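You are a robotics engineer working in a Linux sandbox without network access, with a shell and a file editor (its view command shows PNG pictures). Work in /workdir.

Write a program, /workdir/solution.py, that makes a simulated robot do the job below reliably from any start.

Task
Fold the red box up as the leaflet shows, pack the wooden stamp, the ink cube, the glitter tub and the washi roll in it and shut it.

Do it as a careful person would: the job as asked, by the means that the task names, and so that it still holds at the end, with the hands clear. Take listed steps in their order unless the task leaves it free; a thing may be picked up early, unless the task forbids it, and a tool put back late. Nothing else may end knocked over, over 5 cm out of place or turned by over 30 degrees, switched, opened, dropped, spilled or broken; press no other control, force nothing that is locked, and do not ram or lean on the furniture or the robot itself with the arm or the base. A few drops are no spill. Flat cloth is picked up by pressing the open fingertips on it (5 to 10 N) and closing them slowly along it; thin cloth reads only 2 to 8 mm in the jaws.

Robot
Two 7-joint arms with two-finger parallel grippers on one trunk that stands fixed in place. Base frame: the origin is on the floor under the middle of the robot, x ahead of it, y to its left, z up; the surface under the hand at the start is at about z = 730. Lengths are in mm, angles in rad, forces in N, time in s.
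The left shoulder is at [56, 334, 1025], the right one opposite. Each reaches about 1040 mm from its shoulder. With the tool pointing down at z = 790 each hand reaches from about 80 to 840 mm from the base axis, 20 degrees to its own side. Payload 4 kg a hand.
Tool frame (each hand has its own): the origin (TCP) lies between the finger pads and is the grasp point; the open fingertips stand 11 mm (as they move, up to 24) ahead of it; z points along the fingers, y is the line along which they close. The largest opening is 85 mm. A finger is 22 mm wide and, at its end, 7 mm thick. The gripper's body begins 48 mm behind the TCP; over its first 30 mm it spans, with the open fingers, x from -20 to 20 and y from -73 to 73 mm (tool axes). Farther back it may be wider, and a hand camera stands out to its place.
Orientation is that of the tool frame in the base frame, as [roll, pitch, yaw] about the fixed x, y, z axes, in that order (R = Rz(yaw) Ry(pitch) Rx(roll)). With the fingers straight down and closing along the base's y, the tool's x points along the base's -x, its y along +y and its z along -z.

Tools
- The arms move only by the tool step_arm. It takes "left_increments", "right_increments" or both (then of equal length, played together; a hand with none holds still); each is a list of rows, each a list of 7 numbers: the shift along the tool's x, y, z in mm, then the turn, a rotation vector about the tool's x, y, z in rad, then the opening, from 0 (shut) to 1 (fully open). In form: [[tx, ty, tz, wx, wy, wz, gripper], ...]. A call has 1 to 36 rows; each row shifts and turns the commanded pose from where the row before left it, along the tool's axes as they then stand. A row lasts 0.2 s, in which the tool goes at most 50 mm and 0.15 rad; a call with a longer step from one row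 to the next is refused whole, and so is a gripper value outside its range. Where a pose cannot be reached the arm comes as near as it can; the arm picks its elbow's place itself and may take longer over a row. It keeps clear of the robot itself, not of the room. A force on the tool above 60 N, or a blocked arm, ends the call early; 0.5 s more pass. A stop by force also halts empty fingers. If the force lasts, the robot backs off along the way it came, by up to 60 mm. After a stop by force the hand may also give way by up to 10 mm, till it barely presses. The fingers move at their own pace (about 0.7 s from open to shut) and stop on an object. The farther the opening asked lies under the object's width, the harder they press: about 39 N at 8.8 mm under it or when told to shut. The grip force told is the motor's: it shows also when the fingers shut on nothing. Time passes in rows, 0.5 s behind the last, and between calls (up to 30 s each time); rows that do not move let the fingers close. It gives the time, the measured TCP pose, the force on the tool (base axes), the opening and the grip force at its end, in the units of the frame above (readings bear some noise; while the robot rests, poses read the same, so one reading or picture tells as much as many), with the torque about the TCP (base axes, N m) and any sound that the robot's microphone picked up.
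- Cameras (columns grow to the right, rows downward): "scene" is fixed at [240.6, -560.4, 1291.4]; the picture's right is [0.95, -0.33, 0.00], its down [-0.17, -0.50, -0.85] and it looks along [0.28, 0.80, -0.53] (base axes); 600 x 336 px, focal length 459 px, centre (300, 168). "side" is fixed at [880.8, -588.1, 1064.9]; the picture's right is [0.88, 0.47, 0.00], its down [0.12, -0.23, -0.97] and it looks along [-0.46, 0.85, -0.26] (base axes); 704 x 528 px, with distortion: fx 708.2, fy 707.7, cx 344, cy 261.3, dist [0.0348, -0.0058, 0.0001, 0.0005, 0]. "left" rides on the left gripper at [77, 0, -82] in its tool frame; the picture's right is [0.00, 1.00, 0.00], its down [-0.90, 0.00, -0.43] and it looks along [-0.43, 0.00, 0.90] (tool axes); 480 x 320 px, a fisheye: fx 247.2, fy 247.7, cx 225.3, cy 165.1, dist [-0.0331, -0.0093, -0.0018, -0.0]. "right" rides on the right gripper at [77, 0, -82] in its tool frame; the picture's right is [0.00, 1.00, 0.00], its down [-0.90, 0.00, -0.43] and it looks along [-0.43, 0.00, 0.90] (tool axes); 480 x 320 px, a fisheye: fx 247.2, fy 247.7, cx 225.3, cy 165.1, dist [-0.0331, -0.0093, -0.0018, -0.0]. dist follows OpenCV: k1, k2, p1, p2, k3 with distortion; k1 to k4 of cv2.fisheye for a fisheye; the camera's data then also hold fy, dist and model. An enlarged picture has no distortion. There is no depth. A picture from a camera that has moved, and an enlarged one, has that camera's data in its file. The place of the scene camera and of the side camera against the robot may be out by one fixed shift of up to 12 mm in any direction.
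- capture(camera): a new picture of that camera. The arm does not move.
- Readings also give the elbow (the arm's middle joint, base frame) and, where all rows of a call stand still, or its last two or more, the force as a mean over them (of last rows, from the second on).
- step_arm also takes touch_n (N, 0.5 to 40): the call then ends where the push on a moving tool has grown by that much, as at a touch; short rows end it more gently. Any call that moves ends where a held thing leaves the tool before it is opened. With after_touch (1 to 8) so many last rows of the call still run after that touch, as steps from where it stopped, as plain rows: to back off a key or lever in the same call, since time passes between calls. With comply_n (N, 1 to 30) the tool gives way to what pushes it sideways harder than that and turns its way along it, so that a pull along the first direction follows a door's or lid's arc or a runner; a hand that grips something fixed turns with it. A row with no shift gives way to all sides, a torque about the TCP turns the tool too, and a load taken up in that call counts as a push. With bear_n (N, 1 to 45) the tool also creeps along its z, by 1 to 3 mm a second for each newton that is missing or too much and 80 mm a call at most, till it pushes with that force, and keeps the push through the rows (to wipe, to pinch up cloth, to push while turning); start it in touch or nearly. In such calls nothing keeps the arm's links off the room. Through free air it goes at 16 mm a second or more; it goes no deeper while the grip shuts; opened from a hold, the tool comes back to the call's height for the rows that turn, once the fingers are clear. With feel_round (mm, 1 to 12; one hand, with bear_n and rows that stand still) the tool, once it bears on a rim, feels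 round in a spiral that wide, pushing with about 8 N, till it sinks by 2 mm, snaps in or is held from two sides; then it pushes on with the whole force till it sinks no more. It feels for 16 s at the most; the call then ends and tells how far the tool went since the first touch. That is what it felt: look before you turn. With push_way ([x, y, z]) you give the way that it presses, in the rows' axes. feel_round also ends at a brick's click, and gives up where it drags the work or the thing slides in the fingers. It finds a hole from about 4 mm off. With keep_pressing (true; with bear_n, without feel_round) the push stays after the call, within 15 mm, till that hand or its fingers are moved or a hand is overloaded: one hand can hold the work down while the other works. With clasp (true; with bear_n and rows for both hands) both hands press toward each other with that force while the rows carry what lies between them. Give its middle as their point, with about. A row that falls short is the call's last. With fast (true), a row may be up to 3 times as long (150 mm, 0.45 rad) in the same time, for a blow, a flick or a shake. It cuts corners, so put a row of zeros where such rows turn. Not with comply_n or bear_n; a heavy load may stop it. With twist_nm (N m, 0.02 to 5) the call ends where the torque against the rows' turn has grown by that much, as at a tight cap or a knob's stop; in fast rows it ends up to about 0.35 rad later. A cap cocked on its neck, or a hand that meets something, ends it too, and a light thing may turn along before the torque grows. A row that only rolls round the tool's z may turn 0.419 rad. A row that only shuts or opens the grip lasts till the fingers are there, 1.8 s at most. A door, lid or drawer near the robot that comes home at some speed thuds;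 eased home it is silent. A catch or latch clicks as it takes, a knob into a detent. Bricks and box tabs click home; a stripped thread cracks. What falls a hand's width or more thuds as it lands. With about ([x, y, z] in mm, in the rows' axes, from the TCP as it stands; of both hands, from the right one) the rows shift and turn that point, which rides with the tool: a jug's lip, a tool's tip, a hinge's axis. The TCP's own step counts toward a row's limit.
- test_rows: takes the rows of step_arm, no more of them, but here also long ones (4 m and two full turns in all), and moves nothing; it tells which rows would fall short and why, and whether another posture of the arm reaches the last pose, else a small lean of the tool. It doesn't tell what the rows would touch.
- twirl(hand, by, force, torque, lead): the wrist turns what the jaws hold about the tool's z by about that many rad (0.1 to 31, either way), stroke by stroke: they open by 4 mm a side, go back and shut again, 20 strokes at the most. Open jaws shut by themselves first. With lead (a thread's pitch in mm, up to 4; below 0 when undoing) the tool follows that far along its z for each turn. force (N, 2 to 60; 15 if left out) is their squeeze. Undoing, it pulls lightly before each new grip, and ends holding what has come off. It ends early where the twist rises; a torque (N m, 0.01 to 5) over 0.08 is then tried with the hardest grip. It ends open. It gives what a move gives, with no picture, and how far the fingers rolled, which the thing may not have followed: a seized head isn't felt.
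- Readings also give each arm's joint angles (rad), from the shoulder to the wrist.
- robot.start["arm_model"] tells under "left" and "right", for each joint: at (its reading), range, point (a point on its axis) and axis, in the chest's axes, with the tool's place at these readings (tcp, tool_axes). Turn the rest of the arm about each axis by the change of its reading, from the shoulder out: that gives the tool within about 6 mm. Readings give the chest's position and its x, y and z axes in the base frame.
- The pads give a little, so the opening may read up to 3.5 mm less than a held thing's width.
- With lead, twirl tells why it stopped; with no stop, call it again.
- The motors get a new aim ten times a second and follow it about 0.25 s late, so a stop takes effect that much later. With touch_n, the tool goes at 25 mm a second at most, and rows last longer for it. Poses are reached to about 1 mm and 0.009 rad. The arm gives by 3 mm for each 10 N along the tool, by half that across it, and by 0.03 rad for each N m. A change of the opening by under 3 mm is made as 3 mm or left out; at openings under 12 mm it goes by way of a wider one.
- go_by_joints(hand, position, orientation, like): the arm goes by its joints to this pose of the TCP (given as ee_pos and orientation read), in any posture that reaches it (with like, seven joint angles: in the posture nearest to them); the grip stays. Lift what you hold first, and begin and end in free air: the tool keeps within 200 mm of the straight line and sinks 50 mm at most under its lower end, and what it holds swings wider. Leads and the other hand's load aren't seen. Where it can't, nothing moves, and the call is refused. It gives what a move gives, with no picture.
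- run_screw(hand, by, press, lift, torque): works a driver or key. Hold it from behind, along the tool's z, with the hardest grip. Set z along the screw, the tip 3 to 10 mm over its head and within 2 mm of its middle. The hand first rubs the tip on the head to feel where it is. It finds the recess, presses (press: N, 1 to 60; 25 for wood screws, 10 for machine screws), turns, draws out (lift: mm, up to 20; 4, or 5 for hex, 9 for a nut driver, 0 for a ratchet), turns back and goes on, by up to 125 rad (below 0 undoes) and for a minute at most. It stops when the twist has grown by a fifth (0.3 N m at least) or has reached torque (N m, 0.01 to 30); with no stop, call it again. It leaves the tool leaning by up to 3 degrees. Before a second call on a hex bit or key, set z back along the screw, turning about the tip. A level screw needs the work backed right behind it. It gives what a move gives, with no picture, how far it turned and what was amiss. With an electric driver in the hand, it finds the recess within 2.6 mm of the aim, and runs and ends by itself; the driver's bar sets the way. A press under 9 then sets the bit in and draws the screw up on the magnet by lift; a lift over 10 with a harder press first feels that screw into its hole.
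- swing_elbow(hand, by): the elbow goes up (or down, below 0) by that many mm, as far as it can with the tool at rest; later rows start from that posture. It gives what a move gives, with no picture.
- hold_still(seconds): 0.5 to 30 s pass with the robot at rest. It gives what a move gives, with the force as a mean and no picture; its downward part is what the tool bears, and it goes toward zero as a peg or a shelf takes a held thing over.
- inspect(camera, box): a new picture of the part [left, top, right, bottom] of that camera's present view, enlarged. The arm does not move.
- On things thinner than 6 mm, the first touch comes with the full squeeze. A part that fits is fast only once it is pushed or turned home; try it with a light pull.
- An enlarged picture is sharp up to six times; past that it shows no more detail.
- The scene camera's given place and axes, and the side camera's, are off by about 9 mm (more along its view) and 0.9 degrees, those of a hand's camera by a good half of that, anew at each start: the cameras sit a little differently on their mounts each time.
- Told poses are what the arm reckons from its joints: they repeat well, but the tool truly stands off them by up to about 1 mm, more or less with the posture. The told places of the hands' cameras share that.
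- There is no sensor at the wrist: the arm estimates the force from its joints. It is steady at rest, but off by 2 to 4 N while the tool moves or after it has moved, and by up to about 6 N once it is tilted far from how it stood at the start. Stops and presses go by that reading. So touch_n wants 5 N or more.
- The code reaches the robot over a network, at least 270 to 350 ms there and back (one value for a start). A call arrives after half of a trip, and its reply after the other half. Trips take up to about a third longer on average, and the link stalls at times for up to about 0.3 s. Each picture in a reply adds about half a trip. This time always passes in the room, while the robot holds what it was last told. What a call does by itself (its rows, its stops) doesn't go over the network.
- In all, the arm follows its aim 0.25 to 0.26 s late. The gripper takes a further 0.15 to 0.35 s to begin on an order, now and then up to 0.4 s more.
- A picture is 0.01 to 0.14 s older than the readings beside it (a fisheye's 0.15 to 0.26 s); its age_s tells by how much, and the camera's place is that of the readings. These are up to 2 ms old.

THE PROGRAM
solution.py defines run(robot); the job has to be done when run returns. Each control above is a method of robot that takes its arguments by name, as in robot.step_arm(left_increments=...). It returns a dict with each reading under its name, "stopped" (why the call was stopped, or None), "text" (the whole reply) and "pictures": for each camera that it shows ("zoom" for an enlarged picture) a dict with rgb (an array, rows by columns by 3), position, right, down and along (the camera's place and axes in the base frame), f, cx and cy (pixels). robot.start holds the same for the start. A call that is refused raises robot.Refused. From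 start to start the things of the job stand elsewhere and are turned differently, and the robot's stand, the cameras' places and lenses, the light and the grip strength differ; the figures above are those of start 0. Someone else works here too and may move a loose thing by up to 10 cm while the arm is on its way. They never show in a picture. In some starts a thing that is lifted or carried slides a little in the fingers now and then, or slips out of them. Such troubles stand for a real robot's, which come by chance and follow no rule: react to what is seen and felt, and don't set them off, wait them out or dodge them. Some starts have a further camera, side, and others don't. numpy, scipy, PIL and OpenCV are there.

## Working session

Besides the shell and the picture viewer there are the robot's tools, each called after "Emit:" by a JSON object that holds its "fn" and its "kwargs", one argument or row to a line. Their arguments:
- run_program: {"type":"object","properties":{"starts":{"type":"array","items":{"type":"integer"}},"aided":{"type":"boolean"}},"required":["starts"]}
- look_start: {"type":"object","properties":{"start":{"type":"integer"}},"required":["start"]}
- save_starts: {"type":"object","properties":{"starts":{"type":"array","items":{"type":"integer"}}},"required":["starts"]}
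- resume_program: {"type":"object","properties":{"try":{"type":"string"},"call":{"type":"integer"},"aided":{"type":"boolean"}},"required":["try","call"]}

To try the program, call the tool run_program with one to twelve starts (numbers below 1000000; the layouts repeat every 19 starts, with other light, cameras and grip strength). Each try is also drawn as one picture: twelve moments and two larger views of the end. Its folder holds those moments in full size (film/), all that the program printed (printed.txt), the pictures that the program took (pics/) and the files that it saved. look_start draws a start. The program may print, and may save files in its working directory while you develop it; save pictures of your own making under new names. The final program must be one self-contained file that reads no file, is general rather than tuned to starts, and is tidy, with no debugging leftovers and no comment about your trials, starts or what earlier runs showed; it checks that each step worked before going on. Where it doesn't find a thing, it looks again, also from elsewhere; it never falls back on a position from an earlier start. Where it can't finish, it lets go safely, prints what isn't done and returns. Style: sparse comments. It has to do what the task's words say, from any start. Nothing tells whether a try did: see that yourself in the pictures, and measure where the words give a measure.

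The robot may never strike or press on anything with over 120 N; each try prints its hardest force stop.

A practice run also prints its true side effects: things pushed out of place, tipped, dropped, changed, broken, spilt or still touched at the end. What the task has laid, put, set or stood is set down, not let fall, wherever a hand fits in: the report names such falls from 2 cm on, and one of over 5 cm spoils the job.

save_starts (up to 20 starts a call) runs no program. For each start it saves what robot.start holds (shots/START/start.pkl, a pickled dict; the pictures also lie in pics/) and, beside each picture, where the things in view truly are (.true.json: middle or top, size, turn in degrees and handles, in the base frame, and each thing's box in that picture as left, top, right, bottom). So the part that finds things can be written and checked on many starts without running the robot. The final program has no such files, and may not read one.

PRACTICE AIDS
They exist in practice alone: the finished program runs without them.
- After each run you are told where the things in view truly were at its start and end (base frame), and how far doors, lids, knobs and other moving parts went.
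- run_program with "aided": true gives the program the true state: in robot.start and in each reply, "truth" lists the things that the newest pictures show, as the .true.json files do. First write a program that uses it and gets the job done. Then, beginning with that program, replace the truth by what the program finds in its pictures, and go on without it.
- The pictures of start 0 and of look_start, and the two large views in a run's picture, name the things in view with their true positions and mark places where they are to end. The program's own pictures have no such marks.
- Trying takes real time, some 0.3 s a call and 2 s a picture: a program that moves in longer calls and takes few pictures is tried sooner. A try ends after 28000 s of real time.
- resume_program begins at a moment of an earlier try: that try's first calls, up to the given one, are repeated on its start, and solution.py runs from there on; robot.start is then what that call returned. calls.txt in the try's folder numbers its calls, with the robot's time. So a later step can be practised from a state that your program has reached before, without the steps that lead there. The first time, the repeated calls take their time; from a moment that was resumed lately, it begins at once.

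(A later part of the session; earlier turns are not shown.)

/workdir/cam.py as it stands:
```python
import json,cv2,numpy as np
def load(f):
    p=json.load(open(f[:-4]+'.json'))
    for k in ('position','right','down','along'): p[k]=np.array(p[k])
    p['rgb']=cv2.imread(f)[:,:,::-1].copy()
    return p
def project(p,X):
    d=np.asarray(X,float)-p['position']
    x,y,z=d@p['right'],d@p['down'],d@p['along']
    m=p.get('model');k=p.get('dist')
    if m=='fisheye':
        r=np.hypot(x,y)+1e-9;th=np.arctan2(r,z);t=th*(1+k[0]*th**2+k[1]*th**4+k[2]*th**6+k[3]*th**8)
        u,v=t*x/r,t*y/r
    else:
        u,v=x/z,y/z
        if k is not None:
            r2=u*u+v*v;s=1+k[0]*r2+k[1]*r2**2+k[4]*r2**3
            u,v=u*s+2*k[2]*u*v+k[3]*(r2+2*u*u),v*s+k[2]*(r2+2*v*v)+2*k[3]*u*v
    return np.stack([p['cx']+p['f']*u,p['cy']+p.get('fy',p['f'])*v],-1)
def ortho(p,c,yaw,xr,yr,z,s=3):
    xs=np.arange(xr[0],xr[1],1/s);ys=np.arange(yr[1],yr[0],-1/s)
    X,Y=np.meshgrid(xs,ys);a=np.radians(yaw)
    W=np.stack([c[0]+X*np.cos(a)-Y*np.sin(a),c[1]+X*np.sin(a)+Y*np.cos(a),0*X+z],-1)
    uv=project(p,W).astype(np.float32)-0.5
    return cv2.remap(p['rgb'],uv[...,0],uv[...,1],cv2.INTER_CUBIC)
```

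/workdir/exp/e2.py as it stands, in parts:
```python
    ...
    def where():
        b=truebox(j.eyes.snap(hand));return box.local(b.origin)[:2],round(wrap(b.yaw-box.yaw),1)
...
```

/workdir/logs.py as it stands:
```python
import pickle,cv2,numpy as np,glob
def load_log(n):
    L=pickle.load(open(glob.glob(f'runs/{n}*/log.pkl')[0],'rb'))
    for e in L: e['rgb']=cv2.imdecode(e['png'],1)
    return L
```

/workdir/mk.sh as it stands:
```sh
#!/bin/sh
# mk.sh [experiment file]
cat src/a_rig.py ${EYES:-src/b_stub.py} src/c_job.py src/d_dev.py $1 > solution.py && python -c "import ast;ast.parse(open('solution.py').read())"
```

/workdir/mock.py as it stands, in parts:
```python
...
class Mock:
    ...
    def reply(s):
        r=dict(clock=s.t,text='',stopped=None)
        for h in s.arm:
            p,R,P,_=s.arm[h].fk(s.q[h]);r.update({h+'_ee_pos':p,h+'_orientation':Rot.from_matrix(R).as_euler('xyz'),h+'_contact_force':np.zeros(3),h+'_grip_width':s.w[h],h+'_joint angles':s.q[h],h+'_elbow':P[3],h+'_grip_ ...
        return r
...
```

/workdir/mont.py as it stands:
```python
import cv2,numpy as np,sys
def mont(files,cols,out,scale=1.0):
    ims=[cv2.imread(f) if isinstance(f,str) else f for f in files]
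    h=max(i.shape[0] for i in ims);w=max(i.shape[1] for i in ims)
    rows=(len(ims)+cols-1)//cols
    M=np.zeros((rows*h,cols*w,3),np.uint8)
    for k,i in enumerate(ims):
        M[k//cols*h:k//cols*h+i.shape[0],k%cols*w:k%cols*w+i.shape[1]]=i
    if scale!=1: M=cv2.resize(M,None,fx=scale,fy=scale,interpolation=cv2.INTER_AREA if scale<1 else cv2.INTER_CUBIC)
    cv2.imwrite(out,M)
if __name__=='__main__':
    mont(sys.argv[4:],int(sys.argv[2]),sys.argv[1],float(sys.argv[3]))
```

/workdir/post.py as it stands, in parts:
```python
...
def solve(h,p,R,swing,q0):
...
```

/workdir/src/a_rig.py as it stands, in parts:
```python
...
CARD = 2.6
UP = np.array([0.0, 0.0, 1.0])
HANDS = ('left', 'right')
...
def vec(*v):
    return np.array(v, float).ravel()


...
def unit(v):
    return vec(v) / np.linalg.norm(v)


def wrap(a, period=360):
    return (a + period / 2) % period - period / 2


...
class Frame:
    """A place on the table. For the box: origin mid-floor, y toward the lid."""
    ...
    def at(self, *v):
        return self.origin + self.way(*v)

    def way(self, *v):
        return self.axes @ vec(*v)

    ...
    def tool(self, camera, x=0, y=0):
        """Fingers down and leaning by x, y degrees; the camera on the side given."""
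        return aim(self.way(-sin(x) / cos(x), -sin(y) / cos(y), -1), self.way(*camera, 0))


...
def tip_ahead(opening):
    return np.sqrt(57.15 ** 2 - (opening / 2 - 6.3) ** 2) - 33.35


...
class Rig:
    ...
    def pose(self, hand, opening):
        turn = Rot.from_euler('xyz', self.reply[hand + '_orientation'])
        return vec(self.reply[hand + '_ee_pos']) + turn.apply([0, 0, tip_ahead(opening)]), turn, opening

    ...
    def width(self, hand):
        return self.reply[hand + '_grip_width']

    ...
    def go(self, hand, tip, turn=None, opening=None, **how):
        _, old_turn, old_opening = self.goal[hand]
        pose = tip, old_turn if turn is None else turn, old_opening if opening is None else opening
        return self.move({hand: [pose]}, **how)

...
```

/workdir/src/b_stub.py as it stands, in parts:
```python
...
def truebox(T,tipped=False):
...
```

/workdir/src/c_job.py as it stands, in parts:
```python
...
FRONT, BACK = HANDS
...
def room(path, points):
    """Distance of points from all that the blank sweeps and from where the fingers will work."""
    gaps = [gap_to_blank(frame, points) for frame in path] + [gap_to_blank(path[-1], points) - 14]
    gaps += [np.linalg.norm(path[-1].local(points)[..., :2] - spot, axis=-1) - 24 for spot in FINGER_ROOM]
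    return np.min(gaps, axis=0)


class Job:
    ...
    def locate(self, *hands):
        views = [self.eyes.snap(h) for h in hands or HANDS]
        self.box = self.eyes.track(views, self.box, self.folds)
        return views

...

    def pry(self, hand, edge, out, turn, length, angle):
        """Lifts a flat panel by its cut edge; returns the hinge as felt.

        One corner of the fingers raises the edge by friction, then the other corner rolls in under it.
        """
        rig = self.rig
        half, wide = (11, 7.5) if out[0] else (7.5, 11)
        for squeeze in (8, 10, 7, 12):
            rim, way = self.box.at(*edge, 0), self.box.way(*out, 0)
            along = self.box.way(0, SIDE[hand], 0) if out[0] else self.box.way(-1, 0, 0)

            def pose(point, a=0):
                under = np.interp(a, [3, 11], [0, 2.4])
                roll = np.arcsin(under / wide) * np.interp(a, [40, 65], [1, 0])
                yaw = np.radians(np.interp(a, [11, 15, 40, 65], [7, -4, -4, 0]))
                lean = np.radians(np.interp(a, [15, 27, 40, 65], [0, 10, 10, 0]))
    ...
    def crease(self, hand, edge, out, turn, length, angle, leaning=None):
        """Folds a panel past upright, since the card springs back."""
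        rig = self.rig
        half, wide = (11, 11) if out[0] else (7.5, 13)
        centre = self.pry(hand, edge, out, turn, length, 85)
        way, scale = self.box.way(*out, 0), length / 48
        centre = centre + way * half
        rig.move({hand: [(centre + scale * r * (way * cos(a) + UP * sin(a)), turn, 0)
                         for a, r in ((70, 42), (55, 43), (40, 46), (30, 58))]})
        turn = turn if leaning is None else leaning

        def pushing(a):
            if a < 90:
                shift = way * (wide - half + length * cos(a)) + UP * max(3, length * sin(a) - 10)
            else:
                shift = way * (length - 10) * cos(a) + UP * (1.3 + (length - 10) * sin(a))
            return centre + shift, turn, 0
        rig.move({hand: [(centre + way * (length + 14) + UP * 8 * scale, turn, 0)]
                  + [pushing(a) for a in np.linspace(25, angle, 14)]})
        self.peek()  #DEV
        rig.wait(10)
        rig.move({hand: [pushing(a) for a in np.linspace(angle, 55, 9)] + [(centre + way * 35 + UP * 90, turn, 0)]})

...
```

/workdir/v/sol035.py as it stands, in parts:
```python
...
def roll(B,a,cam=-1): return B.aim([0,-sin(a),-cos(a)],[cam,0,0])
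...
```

Emit:
{"fn": "resume_program", "kwargs": {
  "try": "046_start9",
  "call": 352,
  "aided": true
}}

```text
start 9: the program ran to its end; ended at 826 s after 64 calls; force stops 0; side effects: kitbox lid is still touched; picture: runs/047_start9/film.png
truly, at the start (base frame, mm): red box middle [400.0, -18.0, 732.0], turned 26.0 degrees; wooden stamp middle [634.0, -118.0, 740.0], turned -117.0 degrees; red box inside top [400.0, -17.0, 733.0], turned 26.0 degrees; ink cube middle [662.0, 179.0, 739.0], turned -138.0 degrees; glitter tub middle [553.0, 283.0, 741.0], turned -158.0 degrees; washi roll middle [507.0, 183.0, 740.0], turned 65.0 degrees; red box inner wall middle [465.0, -153.0, 732.0], turned to 0.0 degrees (shut 90.0, open 0.0); red box wall top middle [454.0, -129.0, 732.0], turned to 0.0 degrees (shut 90.0, open 0.0); red box front wall middle [442.0, -104.0, 732.0], turned to -0.0 degrees (shut 90.0, open 0.0); red box right front ear middle [538.0, -60.0, 732.0], turned to -0.0 degrees (shut 90.0, open 0.0); red box left front ear middle [348.0, -152.0, 732.0], turned to -0.0 degrees (shut 90.0, open 0.0); red box right side middle [495.0, 28.0, 732.0], turned to -0.0 degrees (shut 90.0, open 0.0); red box right lid wing middle [404.0, 194.0, 731.0], turned to 0.0 degrees (shut 90.0, open 0.0); red box left side middle [305.0, -64.0, 732.0], turned to -0.0 degrees (shut 90.0, open 0.0); red box right back ear middle [454.0, 113.0, 732.0], turned to -0.0 degrees (shut 90.0, open 0.0); box leaflet middle [814.0, -30.0, 863.0], turned -91.0 degrees
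truly, at the end (base frame, mm): red box middle [473.0, -65.0, 778.0], turned -180.0 degrees; wooden stamp middle [660.0, -310.0, 740.0], turned -135.0 degrees; red box inside top [473.0, -67.0, 778.0], turned -180.0 degrees; ink cube middle [662.0, 179.0, 739.0], turned -138.0 degrees; glitter tub middle [553.0, 283.0, 741.0], turned -158.0 degrees; washi roll middle [451.0, 275.0, 740.0], turned 75.0 degrees; red box lid middle [474.0, -234.0, 731.0], turned to 0.0 degrees (shut 90.0, open 0.0); red box back wall middle [473.0, -144.0, 731.0], turned to 40.7 degrees (shut 90.0, open 0.0); red box left lid wing middle [550.0, -237.0, 750.0], turned to 93.1 degrees (shut 90.0, open 0.0); red box right lid wing middle [397.0, -237.0, 750.0], turned to 90.7 degrees (shut 90.0, open 0.0); red box left back ear middle [528.0, -133.0, 751.0], turned to 87.5 degrees (shut 90.0, open 0.0); red box right back ear middle [418.0, -133.0, 752.0], turned to 89.3 degrees (shut 90.0, open 0.0); red box lid flap middle [474.0, -320.0, 732.0], turned to 0.3 degrees (shut 90.0, open 0.0); red box left side middle [555.0, -80.0, 797.0], turned to 89.1 degrees (shut 90.0, open 0.0); red box right side middle [391.0, -81.0, 797.0], turned to 89.1 degrees (shut 90.0, open 0.0); red box wall top middle [473.0, -45.0, 859.0], turned to 88.3 degrees (shut 90.0, open 0.0)
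truly, parts that move: red box inner wall turns from 90 (shut) to 0 (open) degrees: 0 at the start, 0 to 130.9 on the way, 90.8 at the end; red box wall top turns from 90 (shut) to 0 (open) degrees: 0 at the start, -0.1 to 90.1 on the way, 88.3 at the end; red box front wall turns from 90 (shut) to 0 (open) degrees: -0 at the start, -0 to 90.6 on the way, 89.4 at the end; red box right front ear turns from 90 (shut) to 0 (open) degrees: -0 at the start, -11.2 to 149.3 on the way, 89.6 at the end; red box left front ear turns from 90 (shut) to 0 (open) degrees: -0 at the start, -12.6 to 147.9 on the way, 89.6 at the end; red box right side turns from 90 (shut) to 0 (open) degrees: -0 at the start, -0 to 139.9 on the way, 89.1 at the end; red box right lid wing turns from 90 (shut) to 0 (open) degrees: 0 at the start, 0 to 151.9 on the way, 90.7 at the end; red box left side turns from 90 (shut) to 0 (open) degrees: -0 at the start, -0 to 140.6 on the way, 89.1 at the end
 0.0 flap 4.1 lid 0.0
10 tip [ -2.  295.2   3.4] e [-0.7  7.2 -0.1] rot [ 0.7  0.1 -0.4] F [0.3 9.1 1.4] w 0.0 flap 0.0 lid 0.0
11.5 tip [ -1.3 287.8   5.9] e [-0.  -0.   1.7] rot [ 0.  -0.1 -0.1] F [ 0.3 -0.1  2.6] w 0.0 flap 0.0 lid 0.0
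13 tip [ -0.4 288.5   5.8] e [0.3 0.8 0.7] rot [-0.  -0.1  0.2] F [0.8 0.3 0.2] w 0.0 flap 0.0 lid 0.0
15 tip [ -0.2 288.6   6.8] e [-0.2  1.1  0.4] rot [-0.1  0.  -0.1] F [-1.7 -1.7  1.3] w 0.0 flap 0.0 lid 0.0
18 tip [ -0.1 287.6   8.8] e [-0.1  0.6  1.2] rot [-0.2  0.   0.1] F [-0.2  0.7  1.3] w 0.0 flap 0.0 lid 0.0
21 tip [ -0.1 286.5   9.3] e [-0.1  0.1  0.5] rot [ 0.1  0.  -0. ] F [-1.8  0.4  0.8] w 0.0 flap 0.0 lid 0.0
24 tip [  0.6 286.3  10.2] e [0.6 0.7 0.2] rot [-0.   0.1  0.1] F [ 0.9 -0.6  0.8] w 0.0 flap 0.0 lid 0.0
off tip [  0.1 305.8  76.1] e [0.1 0.3 1.1] rot [-0.   0.2  0.1] F [ 0.6 -0.8 -0.1] w 0.0 flap 0.0 lid 0.0
above tip [ -0.4 309.4   4.9] e [ 0.5  1.  -0.1] rot [0.1 0.1 0.3] F [-0.3 -0.8  0.6] w 0.0 flap 0.0 lid 0.0
down tip [ -0.6 309.3   0.5] e [0.3 0.9 3.5] rot [0.1 0.2 0.2] F [ 1.1 -0.9  8.7] w 0.0 flap 0.0 lid 0.0
in tip [ -1.1 298.    0.4] e [-0.2  8.5  3.4] rot [ 0.6  0.1 -0.5] F [ 1.7 10.7  7.4] w 0.0 flap 0.0 lid 0.0
2 tip [ -1.1 297.8   0.4] e [-0.2  8.8  1.9] rot [ 0.6  0.1 -0.5] F [ 0.8 10.7  5.1] w 0.0 flap 0.0 lid 0.0
4 tip [ -1.4 297.    0.8] e [-0.4  8.1  0.9] rot [ 0.6 -0.2 -0.8] F [ 0.2 10.1 -0.2] w 0.0 flap 0.8 lid 0.0
6 tip [ -1.6 297.    1.3] e [-0.6  8.2  0.5] rot [ 0.5  0.2 -0.9] F [-2.6 11.1  1.5] w 0.0 flap 2.5 lid 0.0
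8 tip [ -1.6 296.9   2.1] e [-0.5  8.3  0.3] rot [ 0.7  0.3 -0.6] F [-1.1 11.9  0.7] w 0.0 flap 3.6 lid 0.0
10 tip [ -1.9 295.5   3.5] e [-0.6  7.1  0.7] rot [ 0.8 -0.  -0.4] F [-0.1 10.   2.3] w 0.0 flap 0.4 lid 0.0
11.5 tip [ -2.1 296.1   3.5] e [-0.8  7.8 -0.2] rot [ 0.7  0.2 -0.6] F [ 0.7 10.9  2.2] w 0.0 flap 0.1 lid 0.0
13 tip [ -1.5 296.4   5.2] e [-0.8  8.2  0.3] rot [ 0.6  0.1 -0.4] F [ 0.2 11.1  0.4] w 0.0 flap 2.7 lid 0.0
15 tip [ -0.4 294.2   7.1] e [-0.4  6.2  0.7] rot [ 0.6  0.2 -0.2] F [-1.4  4.3 -0.5] w 0.0 flap 0.3 lid 0.0
18 tip [ -0.6 288.8   8.1] e [-0.6  1.3  0.5] rot [ 0.1 -0.   0. ] F [ 1.1 -0.6 -0.4] w 0.0 flap 0.3 lid 0.0
21 tip [ -0.3 287.6   9.6] e [-0.3  0.8  0.7] rot [ 0.3 -0.1  0. ] F [ 0.3 -0.3  0.9] w 0.0 flap 0.3 lid 0.0
24 tip [ -0.5 286.5  10.6] e [-0.5  0.5  0.6] rot [0.3 0.1 0.1] F [2.3 0.1 2.2] w 0.0 flap 0.3 lid 0.0
off tip [ -0.2 307.   74.6] e [-0.1  0.9 -0.4] rot [0.2 0.1 0.1] F [0.7 0.5 2. ] w 0.0 flap 0.3 lid 0.0
```

```bash
cd /workdir; head -12 runs/047_start9/printed.txt; ls -t runs | head -3
```

```text
472.6079774261777 -47.90303310150003 -179.67170075472885 [('red box lid', [474.0, -234.0, 731.0], [473.0, -167.0, 731.0]), ('red box back wall', [473.0, -144.0, 731.0], [473.0, -119.0, 731.0]), ('red box lid flap', [474.0, -320.0, 731.0], [474.0, -300.0, 731.0])]
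above tip [ -0.3 308.9   4.8] e [ 0.6  0.5 -0.2] rot [0.1 0.  0.1] F [-0.  -0.2  0.3] w 0.0 flap 0.0 lid 0.0
down tip [ -0.8 308.7   0.5] e [0.1 0.2 1.5] rot [-0.   0.1  0.1] F [ 0.1 -1.7  3.1] w 0.0 flap 0.0 lid 0.0
in tip [ -0.8 297.5   0.6] e [0.1 8.  1.6] rot [ 0.6  0.2 -0.6] F [ 3.  10.4  3. ] w 0.0 flap 0.0 lid 0.0
2 tip [ -0.8 297.1   0.7] e [0.1 8.6 0.3] rot [ 0.9  0.2 -0.6] F [ 2.4 12.6  1.1] w 0.0 flap 0.0 lid 0.0
4 tip [ -1.  297.1   1.4] e [-0.   8.7  0. ] rot [ 0.9 -0.1 -0.8] F [ 1.  11.2 -0.8] w 0.0 flap 1.6 lid 0.0
6 tip [ -1.2 297.1   1.4] e [-0.2  8.8 -0.6] rot [ 0.8 -0.  -0.8] F [ 1.4 12.5  0.6] w 0.0 flap 3.1 lid 0.0
8 tip [ -1.4 297.    2.2] e [-0.3  8.9 -0.6] rot [ 0.7 -0.1 -0.6] F [ 2.4 11.3  1.6] w 0.0 flap 4.1 lid 0.0
10 tip [ -2.  295.2   3.4] e [-0.7  7.2 -0.1] rot [ 0.7  0.1 -0.4] F [0.3 9.1 1.4] w 0.0 flap 0.0 lid 0.0
11.5 tip [ -1.3 287.8   5.9] e [-0.  -0.   1.7] rot [ 0.  -0.1 -0.1] F [ 0.3 -0.1  2.6] w 0.0 flap 0.0 lid 0.0
13 tip [ -0.4 288.5   5.8] e [0.3 0.8 0.7] rot [-0.  -0.1  0.2] F [0.8 0.3 0.2] w 0.0 flap 0.0 lid 0.0
15 tip [ -0.2 288.6   6.8] e [-0.2  1.1  0.4] rot [-0.1  0.  -0.1] F [-1.7 -1.7  1.3] w 0.0 flap 0.0 lid 0.0
047_start9
046_start17
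046_start18
```

```bash
cd /workdir && python - <<'EOF'
s=open('src/c_job.py').read()
s=s.replace("""        half, wide = (11, 7.5) if out[0] else (7.5, 11)
        for squeeze""","""        half, wide = (11, 7.5) if self.edgewise(turn, out) else (7.5, 11)
        for squeeze""")
s=s.replace("""    def pry(self, hand""","""    def edgewise(self, turn, out):
        return abs(turn.apply([1, 0, 0]) @ self.box.way(*out, 0)) > 0.7

    def pry(self, hand""")
s=s.replace("half, wide = (11, 11) if out[0] else (7.5, 13)","half, wide = (11, 11) if self.edgewise(turn, out) else (7.5, 13)")
open('src/c_job.py','w').write(s)
EOF
cat > exp/p2.py <<'EOF'

def run(robot):
    j=Job(robot);rig=j.rig;hand='right'
    T={t['name']:t for h in HANDS for t in robot.capture(camera=h)['truth']}
    j.box=truebox(T)
    turn=j.box.tool((0,1))
    rig.go(BACK,j.box.at(0,300,110),turn)
    j.crease(BACK,(0,290),(0,1),turn,37,123)
    j.locate();print(rig.reply['right_joint angles'])
EOF
./mk.sh exp/p2.py
```

```text
(no output)
```

Emit:
{"fn": "resume_program", "kwargs": {
  "try": "046_start9",
  "call": 352,
  "aided": true
}}

```text
start 9: the program ran to its end; ended at 805 s after 17 calls; force stops 0; side effects: kitbox lid is still touched; picture: runs/048_start9/film.png
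truly, at the start (base frame, mm): red box middle [400.0, -18.0, 732.0], turned 26.0 degrees; wooden stamp middle [634.0, -118.0, 740.0], turned -117.0 degrees; red box inside top [400.0, -17.0, 733.0], turned 26.0 degrees; ink cube middle [662.0, 179.0, 739.0], turned -138.0 degrees; glitter tub middle [553.0, 283.0, 741.0], turned -158.0 degrees; washi roll middle [507.0, 183.0, 740.0], turned 65.0 degrees; red box inner wall middle [465.0, -153.0, 732.0], turned to 0.0 degrees (shut 90.0, open 0.0); red box wall top middle [454.0, -129.0, 732.0], turned to 0.0 degrees (shut 90.0, open 0.0); red box front wall middle [442.0, -104.0, 732.0], turned to -0.0 degrees (shut 90.0, open 0.0); red box right front ear middle [538.0, -60.0, 732.0], turned to -0.0 degrees (shut 90.0, open 0.0); red box left front ear middle [348.0, -152.0, 732.0], turned to -0.0 degrees (shut 90.0, open 0.0); red box right side middle [495.0, 28.0, 732.0], turned to -0.0 degrees (shut 90.0, open 0.0); red box right lid wing middle [404.0, 194.0, 731.0], turned to 0.0 degrees (shut 90.0, open 0.0); red box left side middle [305.0, -64.0, 732.0], turned to -0.0 degrees (shut 90.0, open 0.0); red box right back ear middle [454.0, 113.0, 732.0], turned to -0.0 degrees (shut 90.0, open 0.0); box leaflet middle [814.0, -30.0, 863.0], turned -91.0 degrees
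truly, at the end (base frame, mm): red box middle [472.0, -65.0, 778.0], turned -179.0 degrees; wooden stamp middle [660.0, -310.0, 740.0], turned -135.0 degrees; red box inside top [472.0, -67.0, 778.0], turned -179.0 degrees; ink cube middle [662.0, 179.0, 739.0], turned -138.0 degrees; glitter tub middle [553.0, 283.0, 741.0], turned -158.0 degrees; washi roll middle [451.0, 275.0, 740.0], turned 75.0 degrees; red box lid middle [474.0, -234.0, 731.0], turned to 0.0 degrees (shut 90.0, open 0.0); red box back wall middle [473.0, -143.0, 731.0], turned to 40.7 degrees (shut 90.0, open 0.0); red box left lid wing middle [550.0, -236.0, 750.0], turned to 93.1 degrees (shut 90.0, open 0.0); red box right lid wing middle [398.0, -237.0, 750.0], turned to 90.7 degrees (shut 90.0, open 0.0); red box left back ear middle [528.0, -133.0, 751.0], turned to 87.5 degrees (shut 90.0, open 0.0); red box right back ear middle [418.0, -133.0, 752.0], turned to 89.3 degrees (shut 90.0, open 0.0); red box lid flap middle [475.0, -307.0, 750.0], turned to 69.3 degrees (shut 90.0, open 0.0); red box left side middle [554.0, -80.0, 797.0], turned to 89.1 degrees (shut 90.0, open 0.0); red box right side middle [391.0, -81.0, 797.0], turned to 89.1 degrees (shut 90.0, open 0.0); red box wall top middle [472.0, -44.0, 859.0], turned to 88.3 degrees (shut 90.0, open 0.0)
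truly, parts that move: red box inner wall turns from 90 (shut) to 0 (open) degrees: 0 at the start, 0 to 0 on the way, 0 at the end; red box wall top turns from 90 (shut) to 0 (open) degrees: 0 at the start, 0 to 88.3 on the way, 88.3 at the end; red box front wall turns from 90 (shut) to 0 (open) degrees: -0 at the start, -0 to -0 on the way, -0 at the end; red box right front ear turns from 90 (shut) to 0 (open) degrees: -0 at the start, -0 to -0 on the way, -0 at the end; red box left front ear turns from 90 (shut) to 0 (open) degrees: -0 at the start, -0 to -0 on the way, -0 at the end; red box right side turns from 90 (shut) to 0 (open) degrees: -0 at the start, -0 to 89.1 on the way, 89.1 at the end; red box right lid wing turns from 90 (shut) to 0 (open) degrees: 0 at the start, 0 to 90.7 on the way, 90.7 at the end; red box left side turns from 90 (shut) to 0 (open) degrees: -0 at the start, -0 to 89.1 on the way, 89.1 at the end
| pry 1.6 10.0 flap=14 BW=41 Lw=93 Rw=91 Lbe=88 Rbe=89 Ls=89 Rs=89 WT=88 box(472,-65,181) flap=117 flap=69 [0.367, 0.565, 0.593, 1.925, -0.438, 0.78, -1.089]
```

```bash
cd /workdir && cat > v/crops.py <<'EOF'
from logs import *
from cam import *
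from mont import mont
import sys
N=['044_start0','044_start11','046_start9','046_start14','046_start17','046_start6','046_start15','046_start18']
K={'wooden stamp':21,'ink cube':19,'glitter tub':22,'washi roll':20}
ims=[]
for n in N:
    L=load_log(n)
    for k,h in K.items():
        c=[]
        for e in L:
            t=e['truth'].get(k)
            if not t: continue
            p=dict(e['pic'],rgb=e['rgb']);X=np.array(t['centre']);uv=project(p,X)
            if 40<uv[0]<440 and 25<uv[1]<200 and t['centre'][2]<748: c.append((np.linalg.norm(X-p['position']),p,t,e['step']))
        c.sort(key=lambda a:a[0])
        for a in ([c[0],c[len(c)//3],c[-1]] if c else [None]*3):
            if a is None: ims.append(np.zeros((120,120,3),np.uint8));continue
            d,p,t,s=a
            im=ortho(p,t['centre'],t['yaw'],(-40,40),(-40,40),t['foot_top_z'][1],1.5)[:,:,::-1].copy()
            cv2.putText(im,'%d'%d,(2,10),0,.35,(255,0,0));ims.append(im)
mont(ims,12,'v/m.png')
EOF
export PYTHONPATH=.:$PYTHONPATH; python v/crops.py && python - <<'EOF'
from logs import *
from mont import mont
L=load_log('046_start14')
idx=[i for i,e in enumerate(L) if i==0 or e['step']!=L[i-1]['step']];print([(L[i]['step'],i) for i in idx],len(L))
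d={L[i]['step']:i for i in idx}
mont([L[i]['rgb'][:,:,::-1] for i in (d['calibrate']+2,d['fold_front']+4,d['fold_back']+4,d['pack']-2)],2,'v/m2.png',1.6)
EOF
```

```text
[('find_all', 0), ('lay_blank', 2), ('calibrate', 28), ('fold_sides', 36), ('fold_ears', 44), ('fold_front', 56), ('fold_back', 62), ('fold_lid', 68), ('pack', 78), ('shut_lid', 94)] 100
```

View /workdir/v/m.png

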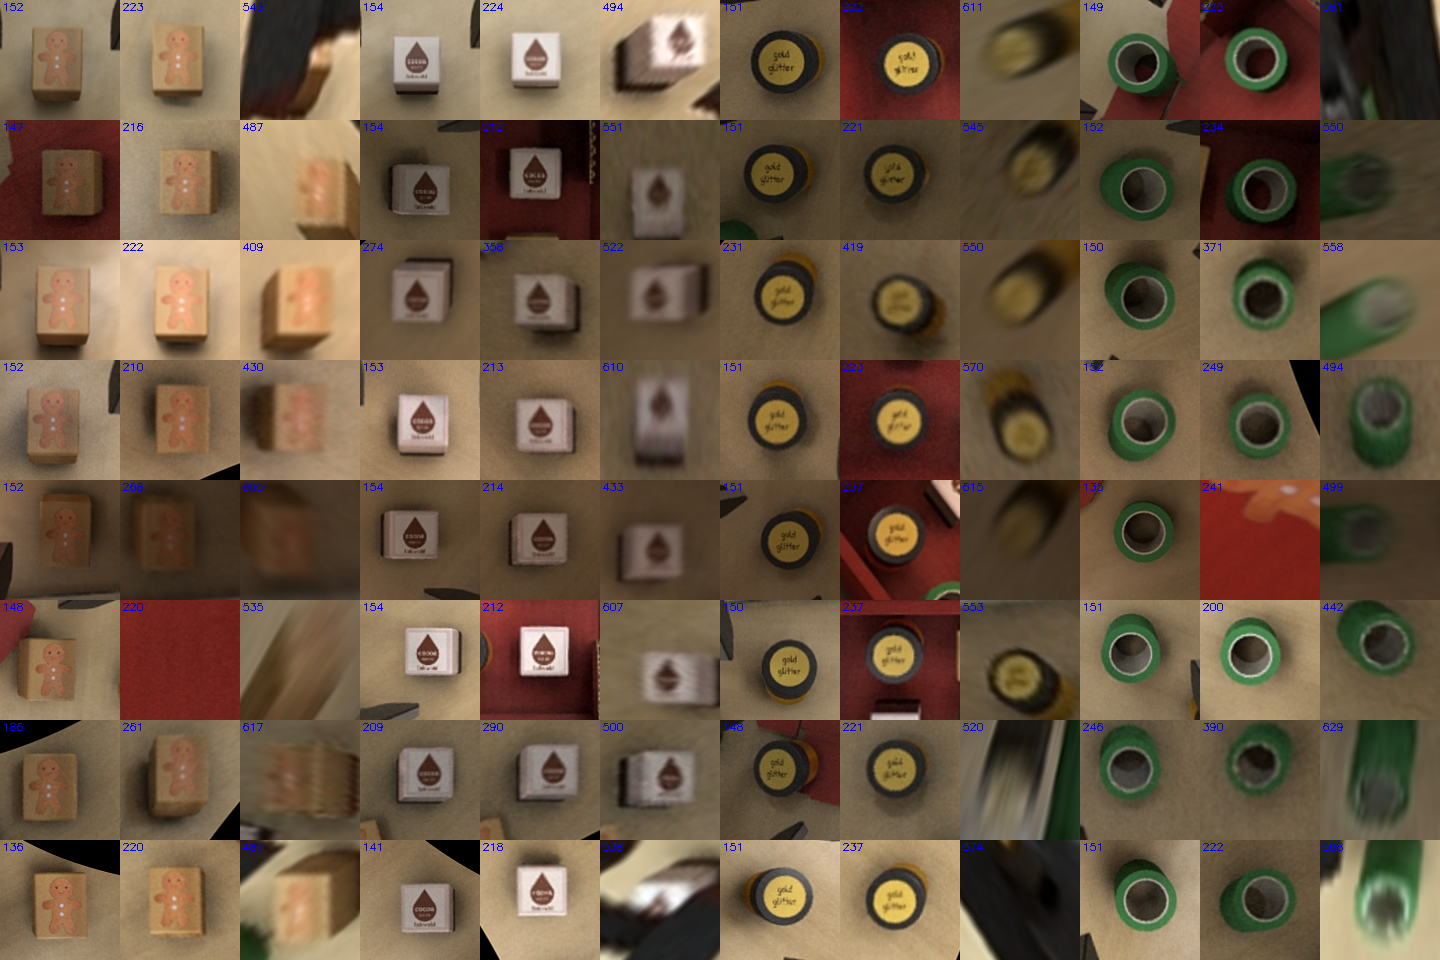

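View /workdir/v/m2.png

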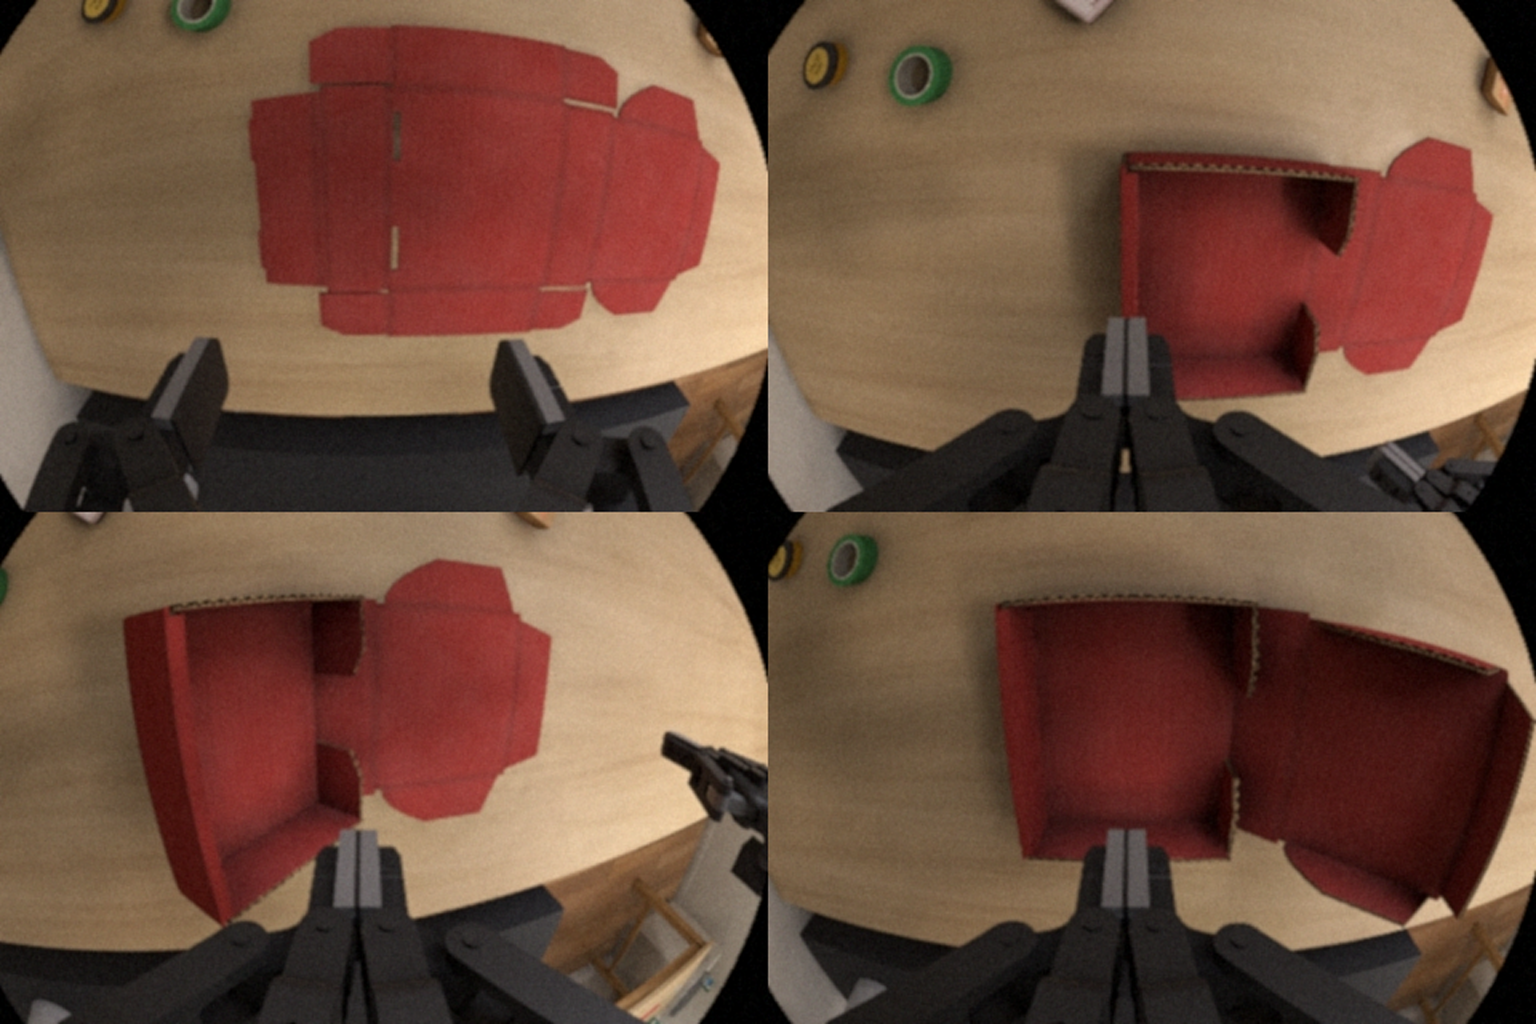

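```bash
cd /workdir && export PYTHONPATH=.:$PYTHONPATH && cat > src/b_eyes.py <<'EOF'
# ---------------------------------------------------------------- the box as a model

# Parent and corners of each panel in the flat blank, counter-clockwise from its hinge.
OUTLINES = {
    'floor': (None, [(81.5, 71.5), (-81.5, 71.5), (-81.5, -71.5), (81.5, -71.5)]),
    'front wall': ('floor', [(83, -71.5), (-83, -71.5), (-83, -119.5), (83, -119.5)]),
    'wall top': ('front wall', [(83, -119.5), (-83, -119.5), (-80, -126.5), (80, -126.5)]),
    'inner wall': ('wall top', [(79, -126.5), (-79, -126.5), (-79, -172), (79, -172)]),
    'back wall': ('floor', [(-81, 71.5), (81, 71.5), (81, 119.5), (-81, 119.5)]),
    'lid': ('back wall', [(-76.5, 119.5), (76.5, 119.5), (76.5, 253.3), (-76.5, 253.3)]),
    'flap': ('lid', [(-70, 253.3), (70, 253.3), (60, 291), (-60, 291)]),
    'side': ('floor', [(81.5, 68), (81.5, -68), (129.5, -68), (129.5, 68)]),
    'front ear': ('side', [(128, -68), (85, -68), (85, -127), (120, -127), (128, -112)]),
    'back ear': ('side', [(85, 68), (128, 68), (128, 106), (120, 121), (85, 121)]),
    'wing': ('lid', [(76.5, 250), (76.5, 124), (100, 140), (114.5, 167), (114.5, 231)]),
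}
PAIRED = ('side', 'front ear', 'back ear', 'wing')
TRAY = ('side', 'front ear', 'back ear', 'front wall', 'wall top', 'inner wall')


class Slab:
    """A convex plate in its own xy plane."""

    def __init__(self, corners, thickness):
        self.corners = np.c_[corners, np.zeros(len(corners))]
        self.sides = np.roll(self.corners, -1, 0) - self.corners
        outward = np.cross(self.sides, UP) / np.linalg.norm(self.sides, axis=1)[:, None]
        self.normals = np.r_[[UP, -UP], outward]
        self.limits = np.r_[[thickness / 2] * 2, (outward * self.corners).sum(1)]

    def hit(self, place, eye, rays):
        """Where the rays enter it (inf if they miss), and whether through a face."""
        normals = self.normals @ place[0].T
        slope = rays @ normals.T + 1e-12
        t = (self.limits - normals @ (eye - place[1])) / slope
        entries = np.where(slope < 0, t, -np.inf)
        entry = entries.max(1)
        inside = (entry > 0) & (entry < np.where(slope > 0, t, np.inf).min(1))
        return np.where(inside, entry, np.inf), entries.argmax(1) < 2


PANELS = {(name, s): Slab(corners if s >= 0 else np.roll(corners[::-1], 2, 0) * [-1, 1], CARD)
          for name, (_, corners) in OUTLINES.items() for s in ((1, -1) if name in PAIRED else (0,))}


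def parent_of(key):
    name = OUTLINES[key[0]][0]
    return name, key[1] * (name in PAIRED)


def panel_places(box, folds):
    """Rotation and shift of every panel, from the flat blank to the room."""
    places = {(None, 0): (box.axes, box.at(0, 0, CARD / 2))}
    for key, slab in PANELS.items():
        turn, shift = places[parent_of(key)]
        fold = cv2.Rodrigues(unit(slab.sides[0]) * np.radians(folds[key]))[0]
        places[key] = turn @ fold, shift + turn @ (slab.corners[0] - fold @ slab.corners[0])
    return [places[key] for key in PANELS]


def rim_points():
    """Points on the panels' edges: panel, point, direction, and whether the edge is cut there."""
    found = [(k, corner + t * side, unit(side))
             for k, slab in enumerate(PANELS.values()) for corner, side in zip(slab.corners, slab.sides)
             for n in [int(np.linalg.norm(side) / 5)] for t in (np.arange(n) + 1) / (n + 1)]
    owner, points, ways = map(np.array, zip(*found))
    cut = np.ones(len(points), bool)
    for slab in PANELS.values():
        start, hinge = slab.corners[0], slab.sides[0]
        t = np.clip((points - start) @ hinge / (hinge @ hinge), 0, 1)
        cut &= np.linalg.norm(points - start - t[:, None] * hinge, axis=1) > 1
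    return owner, points, ways, cut


OWNER, RIM, RIM_WAY, CUT = rim_points()


# ---------------------------------------------------------------- pictures

def hand_slabs(tcp, turn, opening):
    """Generous outlines of a hand, which hides what lies behind it."""
    k, tip = opening / 2, tip_ahead(opening) + 3
    place = turn.as_matrix()[:, [1, 2, 0]], tcp
    finger = np.array([(k - 4, tip), (k - 4, -50), (k + 26, -50), (k + 17, tip)])
    link = np.array([(k, tip - 38), (0, -80), (78, -80), (k + 42, tip - 42)])
    parts = [(p, 30) for p in (finger, link)] + [(p[::-1] * [-1, 1], 30) for p in (finger, link)]
    parts += [([(-55, -55), (-55, -330), (55, -330), (55, -55)], 90)]
    return [(Slab(*part), place) for part in parts]


class View:
    """A hand camera's picture; the mount is the camera's shift and turn from its told place."""

    def __init__(self, picture, hand, reply):
        self.hand, self.lens = hand, picture
        self.rgb = np.float32(picture['rgb'])
        self.axes = np.c_[picture['right'], picture['down'], picture['along']]
        self.red = self.rgb[..., 0] - 1.25 * self.rgb[..., 1]
        self.blinds = []
        for h in HANDS:
            self.blinds += hand_slabs(vec(reply[h + '_ee_pos']), Rot.from_euler('xyz', reply[h + '_orientation']),
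                                      np.clip(reply[h + '_grip_width'], 0, 85))[:4 if h == hand else 5]

    def eye(self, mount):
        return self.lens['position'] + self.axes @ mount[:3]

    def project(self, points, mount):
        lens = self.lens
        p = (points - self.eye(mount)) @ self.axes @ cv2.Rodrigues(np.radians(mount[3:]))[0]
        r = np.hypot(p[..., 0], p[..., 1]) + 1e-9
        angle = np.minimum(np.arctan2(r, p[..., 2]), 1.4)
        scale = angle * np.polyval([*lens['dist'][::-1], 1], angle ** 2) / r
        return p[..., :2] * scale[..., None] * [lens['f'], lens['fy']] + [lens['cx'], lens['cy']]

    def shows(self, pixels, margin=5):
        return (((pixels > margin) & (pixels < vec(self.rgb.shape[1::-1]) - margin)).all(-1)
                & (np.linalg.norm(pixels - [self.lens['cx'], self.lens['cy']], axis=-1) < 1.0 * self.lens['f'] - margin))

    def hidden(self, points, mount):
        eye = self.eye(mount)
        return np.any([slab.hit(place, eye, points - eye)[0] < 1 for slab, place in self.blinds], axis=0)

    @staticmethod
    def sample(image, pixels):
        return cv2.remap(image, np.float32(pixels - 0.5), None, cv2.INTER_LINEAR, borderMode=cv2.BORDER_REPLICATE)

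    def rim_in_sight(self, places, mount):
        """The rim points at which a red face should end in this picture, on the side facing the camera."""
        eye = self.eye(mount)
        turns, shifts = (np.array(part)[OWNER] for part in zip(*places))
        local = RIM + UP * CARD / 2 * np.sign(((eye - shifts) * turns[:, :, 2]).sum(1))[:, None]
        points = np.einsum('nij,nj->ni', turns, local) + shifts
        ways, rays = np.einsum('nij,nj->ni', turns, RIM_WAY), points - eye
        out = np.cross(ways, rays) * -np.sign(local[:, 2:])
        out *= (np.linalg.norm(rays, axis=1) / np.linalg.norm(out, axis=1) / self.lens['f'])[:, None]

        def first_hit(offset):
            t, face = zip(*[slab.hit(place, eye, rays + out * offset) for slab, place in zip(PANELS.values(), places)])
            nearest = np.argmin(t, 0)
            return np.where(np.isinf(np.min(t, 0)), -1, nearest), np.choose(nearest, face)
        (inner, on_face), (outer, past_face) = first_hit(-3), first_hit(2)
        clear = (outer < 0) & (first_hit(4)[0] < 0)
        pixels = self.project(points, mount)
        along = self.project(points + ways, mount) - pixels
        across = along[:, ::-1] * [1, -1] / np.linalg.norm(along, axis=1)[:, None]
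        across *= np.sign(((self.project(points + out, mount) - pixels) * across).sum(1))[:, None]
        good = ((inner == OWNER) & on_face & (clear | CUT & (outer == OWNER) & ~past_face)
                & self.shows(pixels) & ~self.hidden(points, mount))
        return np.flatnonzero(good), local[good], pixels[good], across[good]

    def edges(self, pixels, across, reach):
        """How far along each normal the red ends, and whether it does within reach."""
        steps = np.arange(-reach - 3, reach + 3.1, 0.5)
        line = pixels[:, None] + steps[:, None] * across[:, None]
        beside = (across[:, ::-1] * [1, -1])[:, None]
        red, light = (np.mean([self.sample(image, line + k * beside) for k in (-1.5, 0, 1.5)], axis=0)
                      for image in (self.red, self.rgb[..., 0]))
        share = red / (light + 8)
        before, after = slice(None, -8), slice(8, None)
        drop = (red[:, 2:-6] - red[:, 6:-2]) / (red[:, before] + 10).clip(10)
        fall = red[:, 2:-6] - red[:, 6:-2]
        peak = (fall[:, 1:-1] >= fall[:, :-2]) & (fall[:, 1:-1] > fall[:, 2:])
        fits = ((share[:, before] > 0.33) & (share[:, after] < 0.65 * share[:, before]) & (drop > 0.25))[:, 1:-1]
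        middle = steps[5:-5]
        best = np.where(peak & fits, abs(middle), np.inf).argmin(1)
        rows = np.arange(len(pixels))
        a, b, c = (fall[rows, best + k] for k in range(3))
        return middle[best] + 0.25 * (a - c) / np.minimum(a - 2 * b + c, -1e-6), (peak & fits)[rows, best]


class Fit:
    """The box's place, its folds and the cameras' mounts, fitted to the red edges in some views."""

    def __init__(self, views, box, folds, mounts, loose, reaches=(14, 8, 4, 3), free_mounts=False):
        self.views = views
        prior = np.r_[box.x, box.y, box.yaw, [folds[key] for key in PANELS], [*mounts['left'], *mounts['right']]]
        sigma = np.r_[10, 10, 3, [loose.get(key, 0) for key in PANELS], np.tile([5] * 3 + [0.5] * 3, 2) * free_mounts]
        state, free = prior.copy(), np.flatnonzero(sigma)
        for reach in reaches:
            self.match(state, reach)
            for _ in range(3):
                miss = self.misses(state)
                slopes = np.array([self.misses(state + 0.05 * np.eye(len(state))[i]) - miss for i in free]) / 0.05
                weighted = slopes / (1 + (miss / (reach / 5)) ** 2) ** 2 / 2
                state[free] -= np.linalg.solve(weighted @ slopes.T + np.diag(sigma[free] ** -2.0),
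                                               weighted @ miss + (state - prior)[free] / sigma[free] ** 2)
        self.box, self.folds, self.mounts = self.unpack(state)
        self.miss = self.misses(state)
        self.found = np.concatenate([m[0] for m in self.matches])[abs(self.miss) < 1.5]
        self.support = len(self.found) / (len(self.sought) + 10)

    @staticmethod
    def unpack(state):
        return Frame(*state[:3]), dict(zip(PANELS, state[3:])), dict(zip(HANDS, state[-12:].reshape(2, 6)))

    def match(self, state, reach):
        box, folds, mounts = self.unpack(state)
        places = panel_places(box, folds)
        self.matches, sought = [], []
        for view in self.views:
            index, local, pixels, across = view.rim_in_sight(places, mounts[view.hand])
            shift, ok = view.edges(pixels, across, reach) if len(index) else (np.zeros(0), np.zeros(0, bool))
            self.matches.append((index[ok], local[ok], (pixels + shift[:, None] * across)[ok], across[ok]))
            sought.append(index)
        self.sought = np.concatenate(sought)

    def misses(self, state):
        box, folds, mounts = self.unpack(state)
        turns, shifts = map(np.array, zip(*panel_places(box, folds)))
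        return np.concatenate([
            ((view.project(np.einsum('nij,nj->ni', turns[OWNER[index]], local) + shifts[OWNER[index]],
                           mounts[view.hand]) - target) * across).sum(1)
            for view, (index, local, target, across) in zip(self.views, self.matches)])

EOF
cat > ev.py <<'EOF'
import pickle,glob,time
exec(open('src/a_rig.py').read());exec(open('src/b_eyes.py').read())
from logs import load_log
from mont import mont
np.set_printoptions(precision=1,suppress=True,linewidth=200)
NAMES=['044_start0','044_start11','046_start9','046_start14','046_start17','046_start6','046_start15','046_start18']
def view(e):
    r={}
    for h,(p,o,w) in e['poses'].items(): r.update({h+'_ee_pos':p,h+'_orientation':o,h+'_grip_width':w})
    return View(dict(e['pic'],rgb=e['rgb']),e['cam'],r)
def truebox(T):
    P=[];W=[]
    M={'':(0,0),' lid flap':(0,272.4),' inner wall':(0,-150.2),' lid':(0,186.3),' wall top':(0,-123),' front wall':(0,-95.4),' back wall':(0,95.6)}
    for n,v in M.items():
        t=T.get('red box'+n)
        if t and t['centre'][2]<732.5: P.append(v);W.append(t['centre'][:2])
    if not P: return None
    P=np.array(P)@[1,1j];W=np.array(W)@[1,1j]
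    r=np.sum((W-W.mean())*np.conj(P-P.mean())) if np.ptp(P.imag)>170 or 'red box' not in T else np.exp(1j*np.radians(T['red box']['yaw']))
    if not abs(r): return None
    r/=abs(r);o=W.mean()-r*P.mean()
    return Frame(o.real,o.imag,np.degrees(np.angle(r)))
def merge(es): return {k:v for e in es for k,v in e['truth'].items()}
TN={('side',1):'right side',('side',-1):'left side',('front ear',1):'right front ear',('front ear',-1):'left front ear',('back ear',1):'right back ear',('back ear',-1):'left back ear',('wing',1):'right lid wing',('wing',-1):'left lid wing',('flap',0):'lid flap'}
def truefolds(T): return {k:T['red box '+TN.get(k,k[0])]['now'] for k in PANELS if 'red box '+TN.get(k,k[0]) in T}
FLAT=dict.fromkeys(PANELS,0.);ZERO={h:np.zeros(6) for h in HANDS}
def draw(fit,k,s=2):
    v=fit.views[k];im=cv2.resize(np.uint8(v.rgb)[:,:,::-1],None,fx=s,fy=s,interpolation=cv2.INTER_CUBIC)
    index,local,px,ac=v.rim_in_sight(panel_places(fit.box,fit.folds),fit.mounts[v.hand])
    if len(index):
        sh,ok=v.edges(px,ac,3)
        for p,o,d in zip(px,ok,sh): cv2.circle(im,tuple(np.int32(p*s*16-8)),16,(0,255,0) if o and abs(d)<1 else (0,255,255) if o else (255,0,0),-1,cv2.LINE_AA,4)
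    return im
def calib(L):
    es=[e for e in L if e['step']=='calibrate'];b=truebox(merge(es))
    return Fit([view(e) for e in es],b,FLAT,ZERO,{},(14,10,6,4,3,3),True),b
EOF
cat > v/t1.py <<'EOF'
exec(open('ev.py').read())
acc=0;wt=0;S=3
X,Y=np.meshgrid(np.arange(-140,140,1/S),np.arange(-185,300,1/S),indexing='ij')
for n in NAMES:
    L=load_log(n);t=time.time();f,b=calib(L)
    print(n,vec(f.box.x-b.x,f.box.y-b.y,wrap(f.box.yaw-b.yaw)),f.mounts,'%.2f %.2f %.1fs'%(f.support,np.median(abs(f.miss)),time.time()-t))
    P=np.stack([X,Y,0*X+CARD],-1)@f.box.axes.T+f.box.origin
    for v in f.views:
        m=f.mounts[v.hand];px=v.project(P,m);d=P-v.eye(m);r=np.linalg.norm(d,axis=-1)
        w=(v.shows(px)&~v.hidden(P.reshape(-1,3),m).reshape(X.shape))*(200/r)**6*(d[...,2]/r)**2
        acc=acc+v.sample(v.rgb,px)*w[...,None];wt=wt+w
im=np.uint8((acc/(wt[...,None]+1e-9)).clip(0,255))[:,:,::-1].copy();cv2.imwrite('v/avg.png',im)
for s in PANELS.values(): cv2.polylines(im,[np.int32((s.corners[:,[1,0]]+[185,140])*S*16)],True,(0,255,0),1,cv2.LINE_AA,4)
cv2.imwrite('v/m.png',im)
EOF
python v/t1.py
```

```text
044_start0 [-0.3 -0.2 -0.2] {'left': array([ 0.1,  2.7,  8.9,  0.4, -0.5,  0.1]), 'right': array([-1.5, -1.8, -6.3,  0.3, -0.1, -0.3])} 0.82 0.48 0.6s
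044_start11 [0.1 0.2 0.2] {'left': array([ 5.8, -2.3, -2.9,  0.2,  0.2, -0.3]), 'right': array([ 0.1,  3.6, -0.8,  0.1,  0.1,  0.1])} 0.82 0.42 0.7s
046_start9 [ 0.1  1.  -0.2] {'left': array([ 0.4,  2. , -1.2,  0.4, -0.4,  0.3]), 'right': array([ 1.1,  0.6,  1.1, -0.1, -0. , -0.6])} 0.75 0.43 0.7s
046_start14 [-0.1 -0.7  0.2] {'left': array([ 3. ,  0.5, -0.2,  0.6, -0.7, -0.4]), 'right': array([-3.5,  0.8,  0.3,  0.1, -0.4, -0.3])} 0.82 0.48 0.7s
046_start17 [-1.  -0.6 -0.2] {'left': array([-0.1,  4.6, -4.7,  0.5, -1.1, -0.5]), 'right': array([ 6.9, -0.7, -4.3,  0.2, -0.6,  0. ])} 0.82 0.50 0.6s
046_start6 [-0.5 -0.3 -0.3] {'left': array([ 8.2,  3.8, -6.5, -0.3, -0.3,  0.1]), 'right': array([ 5.8,  5. ,  3.4, -0.3, -0.7,  0.6])} 0.83 0.46 0.7s
046_start15 [ 0.4  1.8 -0.2] {'left': array([ 8.8,  1.6, -3.5, -0.3,  0.2,  0.7]), 'right': array([-3.1,  0.3,  4.5, -0.1,  0.2, -0.3])} 0.69 0.44 0.7s
046_start18 [-0.7  0.6 -0.2] {'left': array([-0.6,  5. ,  3. ,  0.1, -0.2,  0.1]), 'right': array([-1. , -1.2, -3.8,  0.2, -0.6,  0.4])} 0.80 0.53 0.7s
```

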